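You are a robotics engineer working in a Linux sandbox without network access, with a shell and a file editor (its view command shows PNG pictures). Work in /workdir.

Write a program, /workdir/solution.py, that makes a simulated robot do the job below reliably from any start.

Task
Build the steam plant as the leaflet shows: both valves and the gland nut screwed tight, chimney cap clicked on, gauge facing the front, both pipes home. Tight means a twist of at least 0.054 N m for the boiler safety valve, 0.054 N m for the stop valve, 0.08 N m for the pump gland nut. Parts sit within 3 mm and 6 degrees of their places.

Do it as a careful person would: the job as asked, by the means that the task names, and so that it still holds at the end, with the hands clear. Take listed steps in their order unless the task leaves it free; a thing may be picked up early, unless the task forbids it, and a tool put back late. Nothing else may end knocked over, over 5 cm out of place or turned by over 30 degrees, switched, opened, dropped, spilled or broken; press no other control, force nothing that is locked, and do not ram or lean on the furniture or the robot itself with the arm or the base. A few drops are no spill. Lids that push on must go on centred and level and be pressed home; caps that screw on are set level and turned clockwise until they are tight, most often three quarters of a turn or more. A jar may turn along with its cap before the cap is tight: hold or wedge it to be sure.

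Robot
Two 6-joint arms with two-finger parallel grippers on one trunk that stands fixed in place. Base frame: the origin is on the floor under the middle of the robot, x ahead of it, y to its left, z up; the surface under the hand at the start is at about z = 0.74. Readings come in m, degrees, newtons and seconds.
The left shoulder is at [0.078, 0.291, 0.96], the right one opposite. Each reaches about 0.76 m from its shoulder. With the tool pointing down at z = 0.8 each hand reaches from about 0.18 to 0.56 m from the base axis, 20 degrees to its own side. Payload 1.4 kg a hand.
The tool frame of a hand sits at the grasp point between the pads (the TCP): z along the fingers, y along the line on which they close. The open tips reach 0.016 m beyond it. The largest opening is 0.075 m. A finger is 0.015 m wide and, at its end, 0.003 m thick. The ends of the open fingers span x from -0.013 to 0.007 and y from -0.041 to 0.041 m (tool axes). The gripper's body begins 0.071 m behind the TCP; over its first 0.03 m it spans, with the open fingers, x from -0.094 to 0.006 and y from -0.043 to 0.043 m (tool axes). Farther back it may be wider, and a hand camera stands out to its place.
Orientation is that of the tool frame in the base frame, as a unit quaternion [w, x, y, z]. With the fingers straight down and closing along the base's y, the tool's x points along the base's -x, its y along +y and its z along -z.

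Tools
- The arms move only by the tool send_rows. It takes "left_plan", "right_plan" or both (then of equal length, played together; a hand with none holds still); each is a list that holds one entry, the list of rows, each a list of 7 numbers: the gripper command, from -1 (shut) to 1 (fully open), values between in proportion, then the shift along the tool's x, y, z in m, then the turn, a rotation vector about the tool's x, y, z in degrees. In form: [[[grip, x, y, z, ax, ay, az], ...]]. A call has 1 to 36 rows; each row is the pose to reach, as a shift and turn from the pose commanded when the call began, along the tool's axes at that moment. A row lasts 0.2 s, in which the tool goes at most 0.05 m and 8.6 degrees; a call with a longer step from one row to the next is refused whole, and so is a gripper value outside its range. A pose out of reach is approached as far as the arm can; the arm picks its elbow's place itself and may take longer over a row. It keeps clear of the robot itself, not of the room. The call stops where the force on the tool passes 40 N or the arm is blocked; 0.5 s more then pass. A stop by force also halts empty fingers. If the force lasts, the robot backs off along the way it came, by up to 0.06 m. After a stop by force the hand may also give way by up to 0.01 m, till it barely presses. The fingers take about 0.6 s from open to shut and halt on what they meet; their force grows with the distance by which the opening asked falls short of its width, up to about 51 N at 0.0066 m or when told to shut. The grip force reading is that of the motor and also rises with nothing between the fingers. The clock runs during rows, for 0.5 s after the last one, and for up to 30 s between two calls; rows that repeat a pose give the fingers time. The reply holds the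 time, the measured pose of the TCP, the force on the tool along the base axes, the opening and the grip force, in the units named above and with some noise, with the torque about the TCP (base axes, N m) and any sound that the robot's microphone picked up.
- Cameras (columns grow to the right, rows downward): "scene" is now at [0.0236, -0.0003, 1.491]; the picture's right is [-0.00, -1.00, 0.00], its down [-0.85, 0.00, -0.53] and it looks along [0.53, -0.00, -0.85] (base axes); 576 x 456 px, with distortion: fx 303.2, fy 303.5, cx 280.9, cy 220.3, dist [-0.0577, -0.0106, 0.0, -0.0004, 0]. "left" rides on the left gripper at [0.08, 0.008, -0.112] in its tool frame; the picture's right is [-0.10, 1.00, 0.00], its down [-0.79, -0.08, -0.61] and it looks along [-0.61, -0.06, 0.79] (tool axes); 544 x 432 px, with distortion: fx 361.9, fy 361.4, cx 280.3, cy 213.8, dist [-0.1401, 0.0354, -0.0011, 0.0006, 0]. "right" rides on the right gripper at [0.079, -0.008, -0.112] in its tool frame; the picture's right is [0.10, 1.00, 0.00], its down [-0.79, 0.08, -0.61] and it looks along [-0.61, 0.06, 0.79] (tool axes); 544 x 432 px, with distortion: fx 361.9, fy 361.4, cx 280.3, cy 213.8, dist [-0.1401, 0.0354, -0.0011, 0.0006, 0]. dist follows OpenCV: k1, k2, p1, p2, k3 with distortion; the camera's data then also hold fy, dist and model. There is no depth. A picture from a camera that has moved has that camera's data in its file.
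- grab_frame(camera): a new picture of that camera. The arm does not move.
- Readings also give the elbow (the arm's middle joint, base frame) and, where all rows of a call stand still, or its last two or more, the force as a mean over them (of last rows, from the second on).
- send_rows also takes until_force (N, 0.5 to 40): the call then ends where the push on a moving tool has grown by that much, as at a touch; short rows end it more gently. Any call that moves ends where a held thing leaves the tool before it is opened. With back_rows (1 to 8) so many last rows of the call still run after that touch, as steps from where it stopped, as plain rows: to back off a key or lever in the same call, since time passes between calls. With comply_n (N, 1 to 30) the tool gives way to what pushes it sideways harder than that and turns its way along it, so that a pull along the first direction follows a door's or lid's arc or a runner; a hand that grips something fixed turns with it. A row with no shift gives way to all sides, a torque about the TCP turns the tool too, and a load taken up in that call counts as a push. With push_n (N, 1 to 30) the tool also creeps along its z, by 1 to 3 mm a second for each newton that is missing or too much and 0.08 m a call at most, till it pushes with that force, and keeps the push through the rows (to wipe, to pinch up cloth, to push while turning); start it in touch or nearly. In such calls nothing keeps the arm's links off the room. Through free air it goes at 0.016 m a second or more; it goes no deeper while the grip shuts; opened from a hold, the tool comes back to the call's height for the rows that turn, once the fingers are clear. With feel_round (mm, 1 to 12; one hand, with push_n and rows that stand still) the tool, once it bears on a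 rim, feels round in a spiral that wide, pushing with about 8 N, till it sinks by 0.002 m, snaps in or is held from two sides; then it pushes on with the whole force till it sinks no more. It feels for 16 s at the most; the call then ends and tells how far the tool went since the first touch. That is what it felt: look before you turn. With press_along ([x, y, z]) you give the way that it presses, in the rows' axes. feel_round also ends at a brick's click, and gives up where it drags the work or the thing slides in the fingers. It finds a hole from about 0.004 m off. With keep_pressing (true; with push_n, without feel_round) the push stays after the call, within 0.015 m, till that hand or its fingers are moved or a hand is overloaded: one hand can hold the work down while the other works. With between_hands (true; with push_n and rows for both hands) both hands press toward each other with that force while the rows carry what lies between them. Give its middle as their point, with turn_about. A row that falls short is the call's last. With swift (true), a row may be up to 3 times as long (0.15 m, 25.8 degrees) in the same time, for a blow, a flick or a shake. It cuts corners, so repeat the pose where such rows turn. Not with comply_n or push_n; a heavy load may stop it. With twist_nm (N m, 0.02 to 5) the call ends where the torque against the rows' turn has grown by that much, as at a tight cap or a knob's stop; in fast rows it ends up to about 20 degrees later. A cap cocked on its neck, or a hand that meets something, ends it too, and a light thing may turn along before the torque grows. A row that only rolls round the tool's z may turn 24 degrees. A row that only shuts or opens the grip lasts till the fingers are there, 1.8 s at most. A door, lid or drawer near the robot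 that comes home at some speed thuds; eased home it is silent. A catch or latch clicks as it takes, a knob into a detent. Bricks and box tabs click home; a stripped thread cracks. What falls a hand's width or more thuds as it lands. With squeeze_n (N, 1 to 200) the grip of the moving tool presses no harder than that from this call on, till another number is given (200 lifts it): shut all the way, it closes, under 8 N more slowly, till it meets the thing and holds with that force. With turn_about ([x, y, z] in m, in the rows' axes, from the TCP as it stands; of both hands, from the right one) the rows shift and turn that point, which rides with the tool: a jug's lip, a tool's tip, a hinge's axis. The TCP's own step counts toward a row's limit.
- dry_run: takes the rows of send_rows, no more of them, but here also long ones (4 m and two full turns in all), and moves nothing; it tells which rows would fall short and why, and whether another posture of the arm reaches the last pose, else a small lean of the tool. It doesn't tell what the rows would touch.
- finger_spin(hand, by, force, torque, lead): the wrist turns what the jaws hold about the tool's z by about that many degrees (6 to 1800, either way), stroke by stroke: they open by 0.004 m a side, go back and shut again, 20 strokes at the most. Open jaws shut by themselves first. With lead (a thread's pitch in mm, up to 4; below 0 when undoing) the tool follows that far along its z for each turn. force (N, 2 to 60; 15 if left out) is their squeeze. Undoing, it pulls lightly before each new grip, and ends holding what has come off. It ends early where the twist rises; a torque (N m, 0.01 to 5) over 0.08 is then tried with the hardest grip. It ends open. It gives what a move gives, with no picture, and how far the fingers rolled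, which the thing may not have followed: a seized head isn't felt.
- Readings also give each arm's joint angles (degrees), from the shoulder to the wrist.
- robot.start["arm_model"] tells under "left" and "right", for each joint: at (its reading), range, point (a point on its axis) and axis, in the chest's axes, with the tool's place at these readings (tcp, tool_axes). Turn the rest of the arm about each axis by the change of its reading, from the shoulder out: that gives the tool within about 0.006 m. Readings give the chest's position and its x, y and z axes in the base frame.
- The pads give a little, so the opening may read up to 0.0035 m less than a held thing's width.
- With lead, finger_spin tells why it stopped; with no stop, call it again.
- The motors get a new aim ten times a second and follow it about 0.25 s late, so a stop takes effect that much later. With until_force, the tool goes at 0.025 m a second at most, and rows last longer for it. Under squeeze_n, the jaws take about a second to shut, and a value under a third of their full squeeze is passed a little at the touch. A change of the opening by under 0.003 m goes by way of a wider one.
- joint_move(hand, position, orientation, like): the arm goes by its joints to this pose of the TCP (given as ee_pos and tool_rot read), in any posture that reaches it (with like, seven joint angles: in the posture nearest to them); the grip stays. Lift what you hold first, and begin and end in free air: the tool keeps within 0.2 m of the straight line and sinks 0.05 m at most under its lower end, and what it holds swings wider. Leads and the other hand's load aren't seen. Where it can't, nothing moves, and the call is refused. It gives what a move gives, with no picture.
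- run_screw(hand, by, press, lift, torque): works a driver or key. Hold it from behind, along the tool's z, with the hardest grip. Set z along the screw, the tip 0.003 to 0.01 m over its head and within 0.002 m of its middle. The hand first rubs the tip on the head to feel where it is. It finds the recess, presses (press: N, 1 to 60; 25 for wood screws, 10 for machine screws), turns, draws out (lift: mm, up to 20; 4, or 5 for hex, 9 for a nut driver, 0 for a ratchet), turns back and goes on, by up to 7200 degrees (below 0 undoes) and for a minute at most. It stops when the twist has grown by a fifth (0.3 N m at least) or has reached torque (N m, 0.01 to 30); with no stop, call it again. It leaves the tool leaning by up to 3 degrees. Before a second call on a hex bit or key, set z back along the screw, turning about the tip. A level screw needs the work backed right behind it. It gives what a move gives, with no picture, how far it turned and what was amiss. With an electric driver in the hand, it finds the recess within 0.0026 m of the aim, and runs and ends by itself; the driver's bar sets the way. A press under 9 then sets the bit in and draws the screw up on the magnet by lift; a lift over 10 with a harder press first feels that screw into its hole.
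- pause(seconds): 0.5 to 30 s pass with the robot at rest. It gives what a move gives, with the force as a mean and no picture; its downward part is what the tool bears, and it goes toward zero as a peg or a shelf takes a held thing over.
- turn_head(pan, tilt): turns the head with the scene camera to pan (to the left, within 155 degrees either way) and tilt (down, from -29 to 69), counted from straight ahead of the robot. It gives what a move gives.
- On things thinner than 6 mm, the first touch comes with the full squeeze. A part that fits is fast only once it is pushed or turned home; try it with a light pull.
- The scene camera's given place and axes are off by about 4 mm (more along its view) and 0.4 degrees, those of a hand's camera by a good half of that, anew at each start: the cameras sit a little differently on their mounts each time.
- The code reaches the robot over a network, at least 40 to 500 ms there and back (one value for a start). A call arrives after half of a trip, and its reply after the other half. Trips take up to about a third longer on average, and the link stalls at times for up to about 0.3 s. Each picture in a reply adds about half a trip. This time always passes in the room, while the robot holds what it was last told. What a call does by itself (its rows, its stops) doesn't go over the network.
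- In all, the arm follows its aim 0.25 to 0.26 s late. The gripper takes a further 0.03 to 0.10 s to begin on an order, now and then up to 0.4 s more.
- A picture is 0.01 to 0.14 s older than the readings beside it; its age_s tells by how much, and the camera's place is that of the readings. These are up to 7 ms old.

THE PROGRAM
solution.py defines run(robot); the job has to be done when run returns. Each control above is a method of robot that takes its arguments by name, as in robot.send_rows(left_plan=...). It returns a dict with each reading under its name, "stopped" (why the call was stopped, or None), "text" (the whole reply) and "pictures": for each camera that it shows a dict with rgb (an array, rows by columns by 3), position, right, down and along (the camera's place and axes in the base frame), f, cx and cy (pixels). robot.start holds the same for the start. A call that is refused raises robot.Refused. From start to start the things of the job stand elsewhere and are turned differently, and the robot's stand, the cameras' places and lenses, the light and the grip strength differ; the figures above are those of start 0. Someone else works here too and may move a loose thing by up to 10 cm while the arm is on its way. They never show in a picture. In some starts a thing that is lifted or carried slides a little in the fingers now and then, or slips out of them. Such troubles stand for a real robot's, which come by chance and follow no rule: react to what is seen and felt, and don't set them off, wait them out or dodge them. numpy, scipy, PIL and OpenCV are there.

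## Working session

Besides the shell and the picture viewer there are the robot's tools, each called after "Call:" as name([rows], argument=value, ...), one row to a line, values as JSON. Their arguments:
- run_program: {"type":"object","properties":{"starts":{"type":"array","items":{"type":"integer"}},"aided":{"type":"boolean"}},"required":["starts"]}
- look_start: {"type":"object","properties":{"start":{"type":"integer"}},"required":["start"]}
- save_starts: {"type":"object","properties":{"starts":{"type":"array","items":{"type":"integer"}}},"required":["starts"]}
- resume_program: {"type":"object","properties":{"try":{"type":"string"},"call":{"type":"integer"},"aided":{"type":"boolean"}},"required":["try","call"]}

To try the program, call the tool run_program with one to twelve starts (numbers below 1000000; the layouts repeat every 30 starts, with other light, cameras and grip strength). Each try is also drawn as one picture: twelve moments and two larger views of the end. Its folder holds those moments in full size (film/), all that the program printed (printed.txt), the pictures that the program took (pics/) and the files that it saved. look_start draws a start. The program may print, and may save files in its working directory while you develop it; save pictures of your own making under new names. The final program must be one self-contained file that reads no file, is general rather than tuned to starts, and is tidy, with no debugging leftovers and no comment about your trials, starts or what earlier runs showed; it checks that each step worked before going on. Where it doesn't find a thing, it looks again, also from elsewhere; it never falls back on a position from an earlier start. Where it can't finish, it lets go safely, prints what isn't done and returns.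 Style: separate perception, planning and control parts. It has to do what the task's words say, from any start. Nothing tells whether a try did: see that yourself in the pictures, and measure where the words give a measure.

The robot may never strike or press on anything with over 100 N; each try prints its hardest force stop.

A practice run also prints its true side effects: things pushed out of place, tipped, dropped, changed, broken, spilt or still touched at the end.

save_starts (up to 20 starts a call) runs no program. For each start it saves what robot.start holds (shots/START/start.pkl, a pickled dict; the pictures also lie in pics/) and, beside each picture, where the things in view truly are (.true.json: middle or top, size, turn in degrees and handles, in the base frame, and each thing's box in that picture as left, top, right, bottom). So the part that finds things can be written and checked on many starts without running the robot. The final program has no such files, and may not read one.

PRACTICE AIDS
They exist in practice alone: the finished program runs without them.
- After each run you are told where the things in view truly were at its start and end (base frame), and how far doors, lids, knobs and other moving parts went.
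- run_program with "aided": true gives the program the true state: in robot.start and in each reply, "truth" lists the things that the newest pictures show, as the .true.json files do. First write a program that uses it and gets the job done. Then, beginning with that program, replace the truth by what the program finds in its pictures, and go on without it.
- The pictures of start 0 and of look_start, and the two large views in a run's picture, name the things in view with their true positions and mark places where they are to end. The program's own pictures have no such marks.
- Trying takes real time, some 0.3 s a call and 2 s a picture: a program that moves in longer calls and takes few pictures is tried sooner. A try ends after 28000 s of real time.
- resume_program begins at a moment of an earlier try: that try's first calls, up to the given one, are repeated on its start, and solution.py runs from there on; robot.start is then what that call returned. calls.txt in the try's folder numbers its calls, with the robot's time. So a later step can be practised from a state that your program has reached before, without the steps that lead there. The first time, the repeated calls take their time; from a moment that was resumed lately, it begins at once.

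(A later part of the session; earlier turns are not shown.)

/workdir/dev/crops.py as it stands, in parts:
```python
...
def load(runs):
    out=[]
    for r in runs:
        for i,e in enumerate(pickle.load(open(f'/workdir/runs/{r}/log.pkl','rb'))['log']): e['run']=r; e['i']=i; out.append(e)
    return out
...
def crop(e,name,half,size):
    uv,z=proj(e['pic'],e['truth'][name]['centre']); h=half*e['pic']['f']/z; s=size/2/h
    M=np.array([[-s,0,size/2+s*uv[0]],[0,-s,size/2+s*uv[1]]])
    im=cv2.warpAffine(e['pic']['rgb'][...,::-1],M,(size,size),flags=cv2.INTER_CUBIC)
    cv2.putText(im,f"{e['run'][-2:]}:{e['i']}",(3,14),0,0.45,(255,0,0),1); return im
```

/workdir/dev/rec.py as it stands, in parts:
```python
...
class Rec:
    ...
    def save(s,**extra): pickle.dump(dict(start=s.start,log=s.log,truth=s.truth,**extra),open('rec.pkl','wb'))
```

View /tmp/ends046.png

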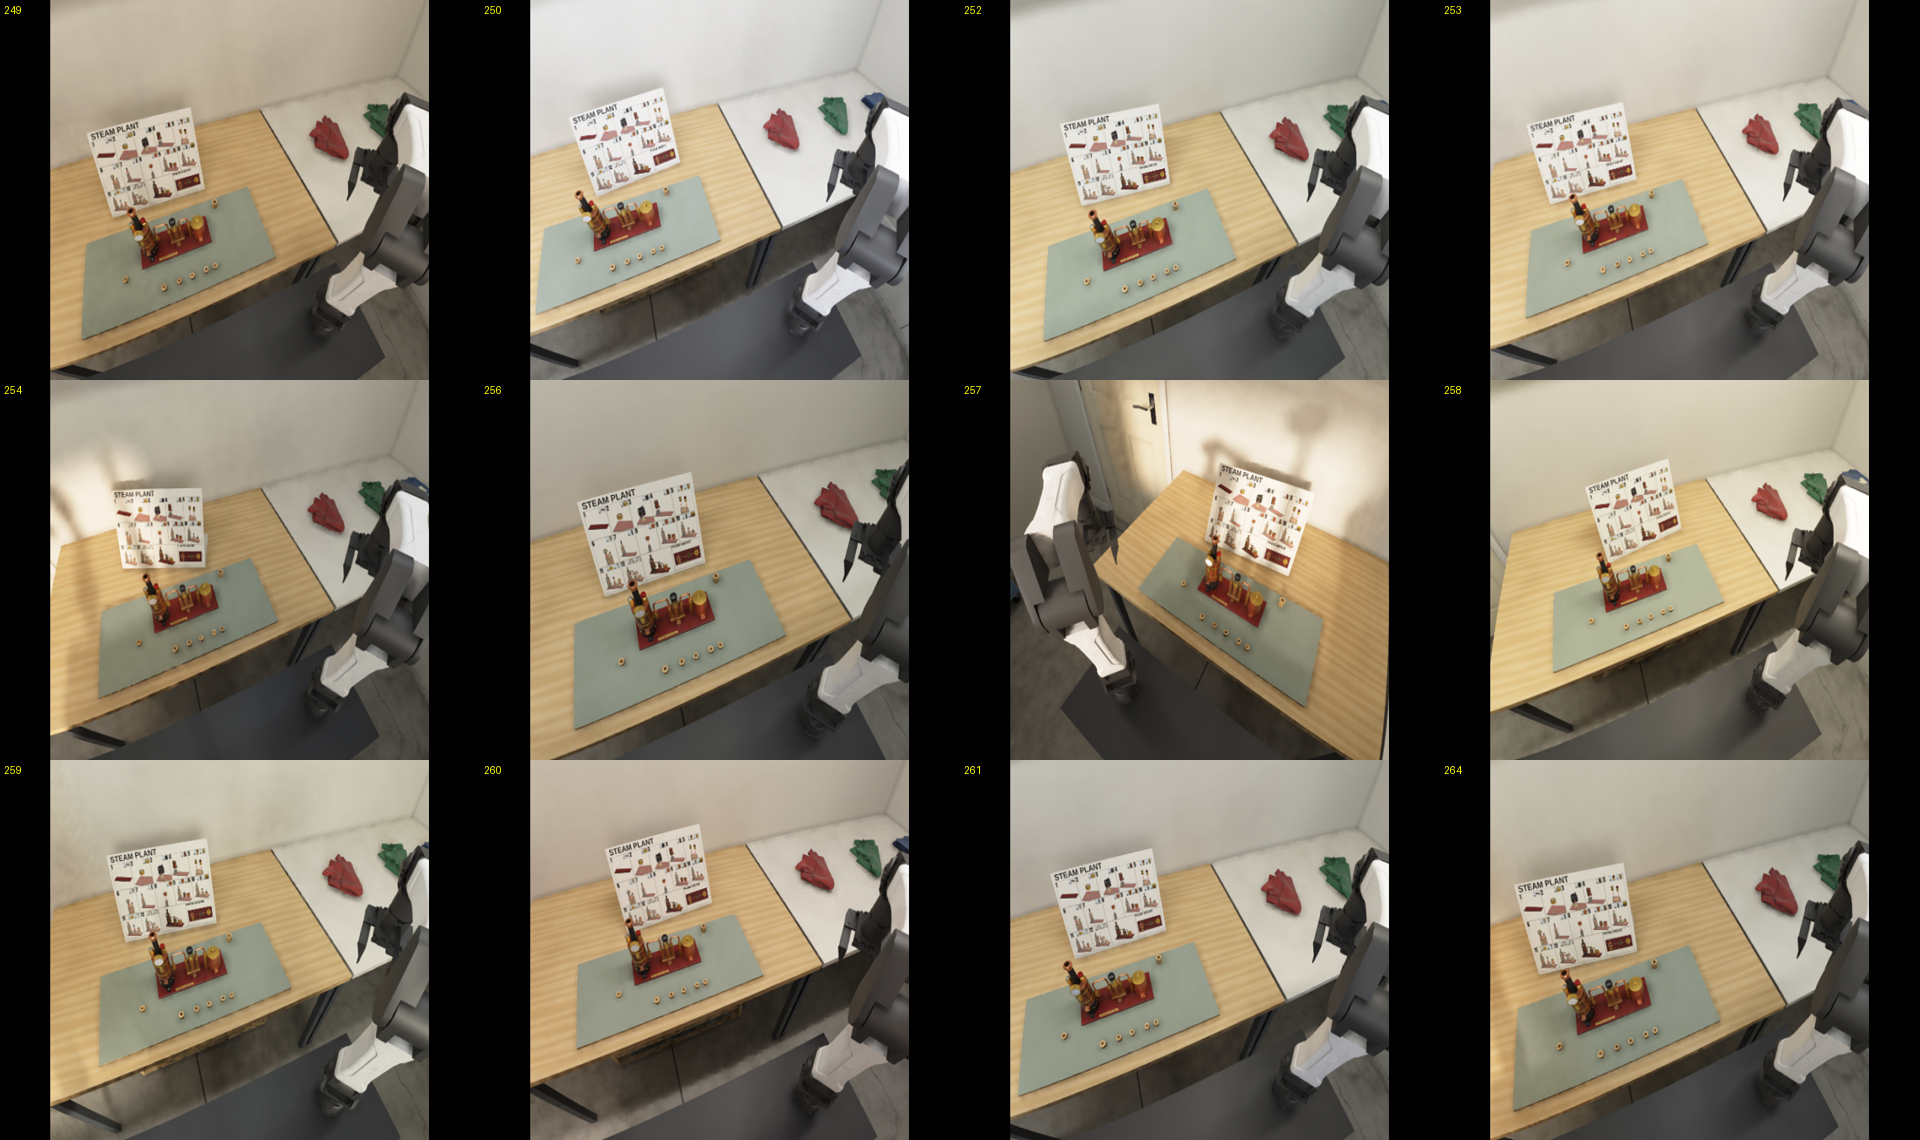

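```bash
cd /workdir && cat runs/046_start257/pics/884_right.json | head -c 900; echo; cat runs/046_start257/printed.txt; python3 - <<'EOF'
import glob,json,numpy as np
from PIL import Image, ImageDraw
d='/workdir/runs/046_start257/pics/'
P=np.array([0.519,0.073,0.80])
out=[]
for f in sorted(glob.glob(d+'*.json'),key=lambda f:int(f.split('/')[-1].split('_')[0])):
    if 'scene' in f or 'true' in f: continue
    j=json.load(open(f)); 
    try:
        v=P-np.array(j['position']); z=v@j['along']; x=v@j['right']/z*j['f']+j['cx']; y=v@j['down']/z*j['f']+j['cy']
    except Exception as e: print(f,e,list(j)); break
    n=int(f.split('/')[-1].split('_')[0])
    if 0<z<0.3 and 40<x<500 and 40<y<390 and n>480:
        r=0.045/z*j['f']; im=Image.open(f[:-5]+'.png').convert('RGB').crop((x-r,y-r,x+r,y+r)).resize((200,200),Image.LANCZOS)
        ImageDraw.Draw(im).text((3,3),f.split('/')[-1][:-5],fill='yellow'); out.append(im)
print(len(out)); out=out[:48]
W=Image.new('RGB',(1600,200*((len(out)+7)//8)))
for i,im in enumerate(out): W.paste(im,(i%8*200,i//8*200))
W.save('/tmp/str257.png')
EOF
```

```text
{"position": [0.3904, 0.0181, 0.8956], "right": [-0.4417, -0.1468, -0.8851], "down": [-0.7466, 0.6072, 0.2719], "along": [0.4976, 0.7809, -0.3777], "f": 361.9, "cx": 280.3, "cy": 213.8, "fy": 361.4, "dist": [-0.1401, 0.0354, -0.0011, 0.0006, 0], "model": "radial", "age_s": 0.031}
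trouble: the chimney is not where it was
trouble: the chimney lies otherwise than planned
trouble: the strainer is not on its seat
the steam plant is built
29
```

View /tmp/str257.png

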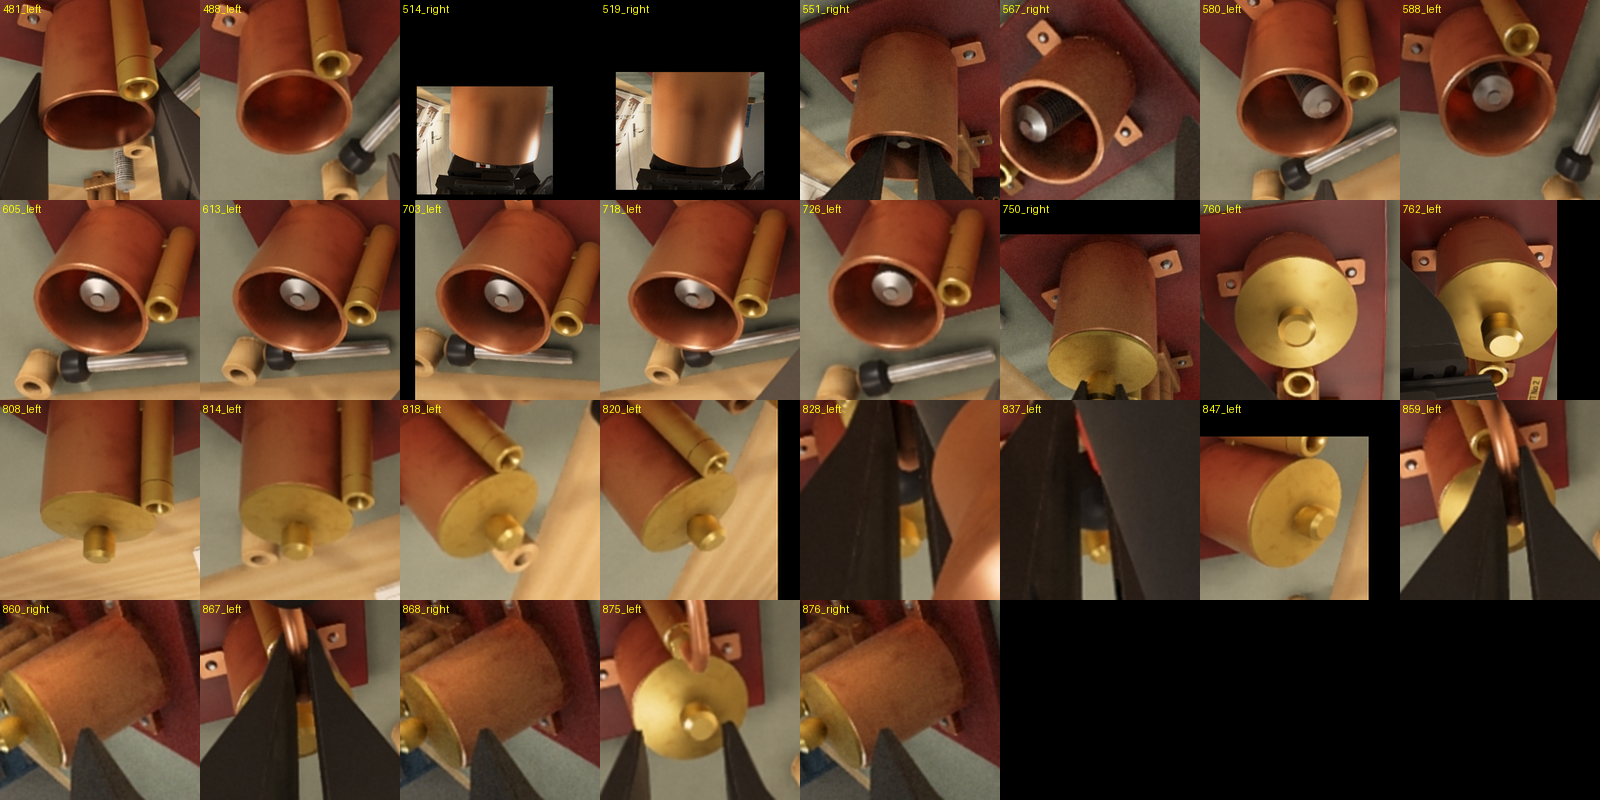

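```bash
cd /workdir && cmp solution.py runs/046_start264/solution.py && echo "identical to the tested file"; head -20 solution.py; echo ...; grep -nE "^# [A-Z]" solution.py; echo ...; grep -niE "trial|start [0-9]|earlier run|debug|todo|aided|truth|layout|\bopen\(|imwrite|savez|pickle" solution.py; grep -n "print(" solution.py; python3 -m pyflakes solution.py 2>&1 | head
```

```text
identical to the tested file
"""Builds the model steam plant with two arms.

Perception fits solid models of the parts to the edges in the pictures.
Planning searches grasps, regrasps and clear paths with a model of the arms.
Control servos a held part onto its seat, watched by both hand cameras.
"""
import contextlib
import copy
import itertools
from dataclasses import dataclass

import cv2
import numpy as np
from scipy.spatial import ConvexHull, cKDTree
from scipy.spatial.transform import Rotation

cv2.setNumThreads(1)

# =============================================================================
# Geometry
...
20:# Geometry
129:# Solid models
321:# Each part's frame: z up from its lowest face, x to the plant's right, y to its back.
519:# The gripper in its tool frame; a finger's y counts outward from its pad.
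554:# The plant: its parts, where they sit and where they may be gripped
705:# Perception: fitting poses to picture edges
997:# Perception: what the colours of a picture speak for
1000:# Brightness, redness and yellowness as logarithms, taken against the board's colour:
1074:# Perception: the scene
1377:# Perception: finding the parts
1382:# A mirroring head can pass for the dark bore in the foot, so a foot that faces the cameras must win by this much.
1695:# Planning: the model of an arm
1709:# The errors of an arm: its stand (6), its joints' zeros (6) and its camera's mount (6).
1853:# Planning: free space and paths
2052:# Planning: grasps, and routes from grasp to grasp
2348:# Planning: where to look from
2415:# Control: one arm
2684:# Control: moving about and looking
2687:# Poses of the left tool (x, y, z, heading, pitch); the right one mirrors them.
3046:# Control: picking, placing and fastening
3452:# The job
...
1137:        trials = []
1144:            trials.append((score.max(), inverse(self.board.world) @ shift(*step) @ self.leaflet.world))
1145:        self.leaflet.local = max(trials, key=lambda trial: trial[0])[1]
1348:        trials = []
1354:                trials.append((np.average([o.support() for o in outlines.values()], weights=counts), view.local, after))
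1355:                if trials[-1][0] > 0.7:
1357:        support, place, after = max(trials, key=lambda trial: trial[0], default=(0, None, None))
2922:        trials = []
2924:            body.local, scale = place, 2 if trials else slack
2928:            trials.append(((support - 0.4) * count + (0 if trials else 10 + 0.06 * count / slack),
2930:            if len(trials) == 1 and support > 0.55 + 0.08 * slack:
2932:        _, body.local, body.prior, body.info = max(trials, key=lambda trial: trial[0])
3476:        print(f"trouble: {trouble}")
3555:                print(f"trouble: {trouble}")
3614:    print(f"not fitted: {', '.join(missing)}" if missing else "the steam plant is built")
python3.13: No module named pyflakes
```

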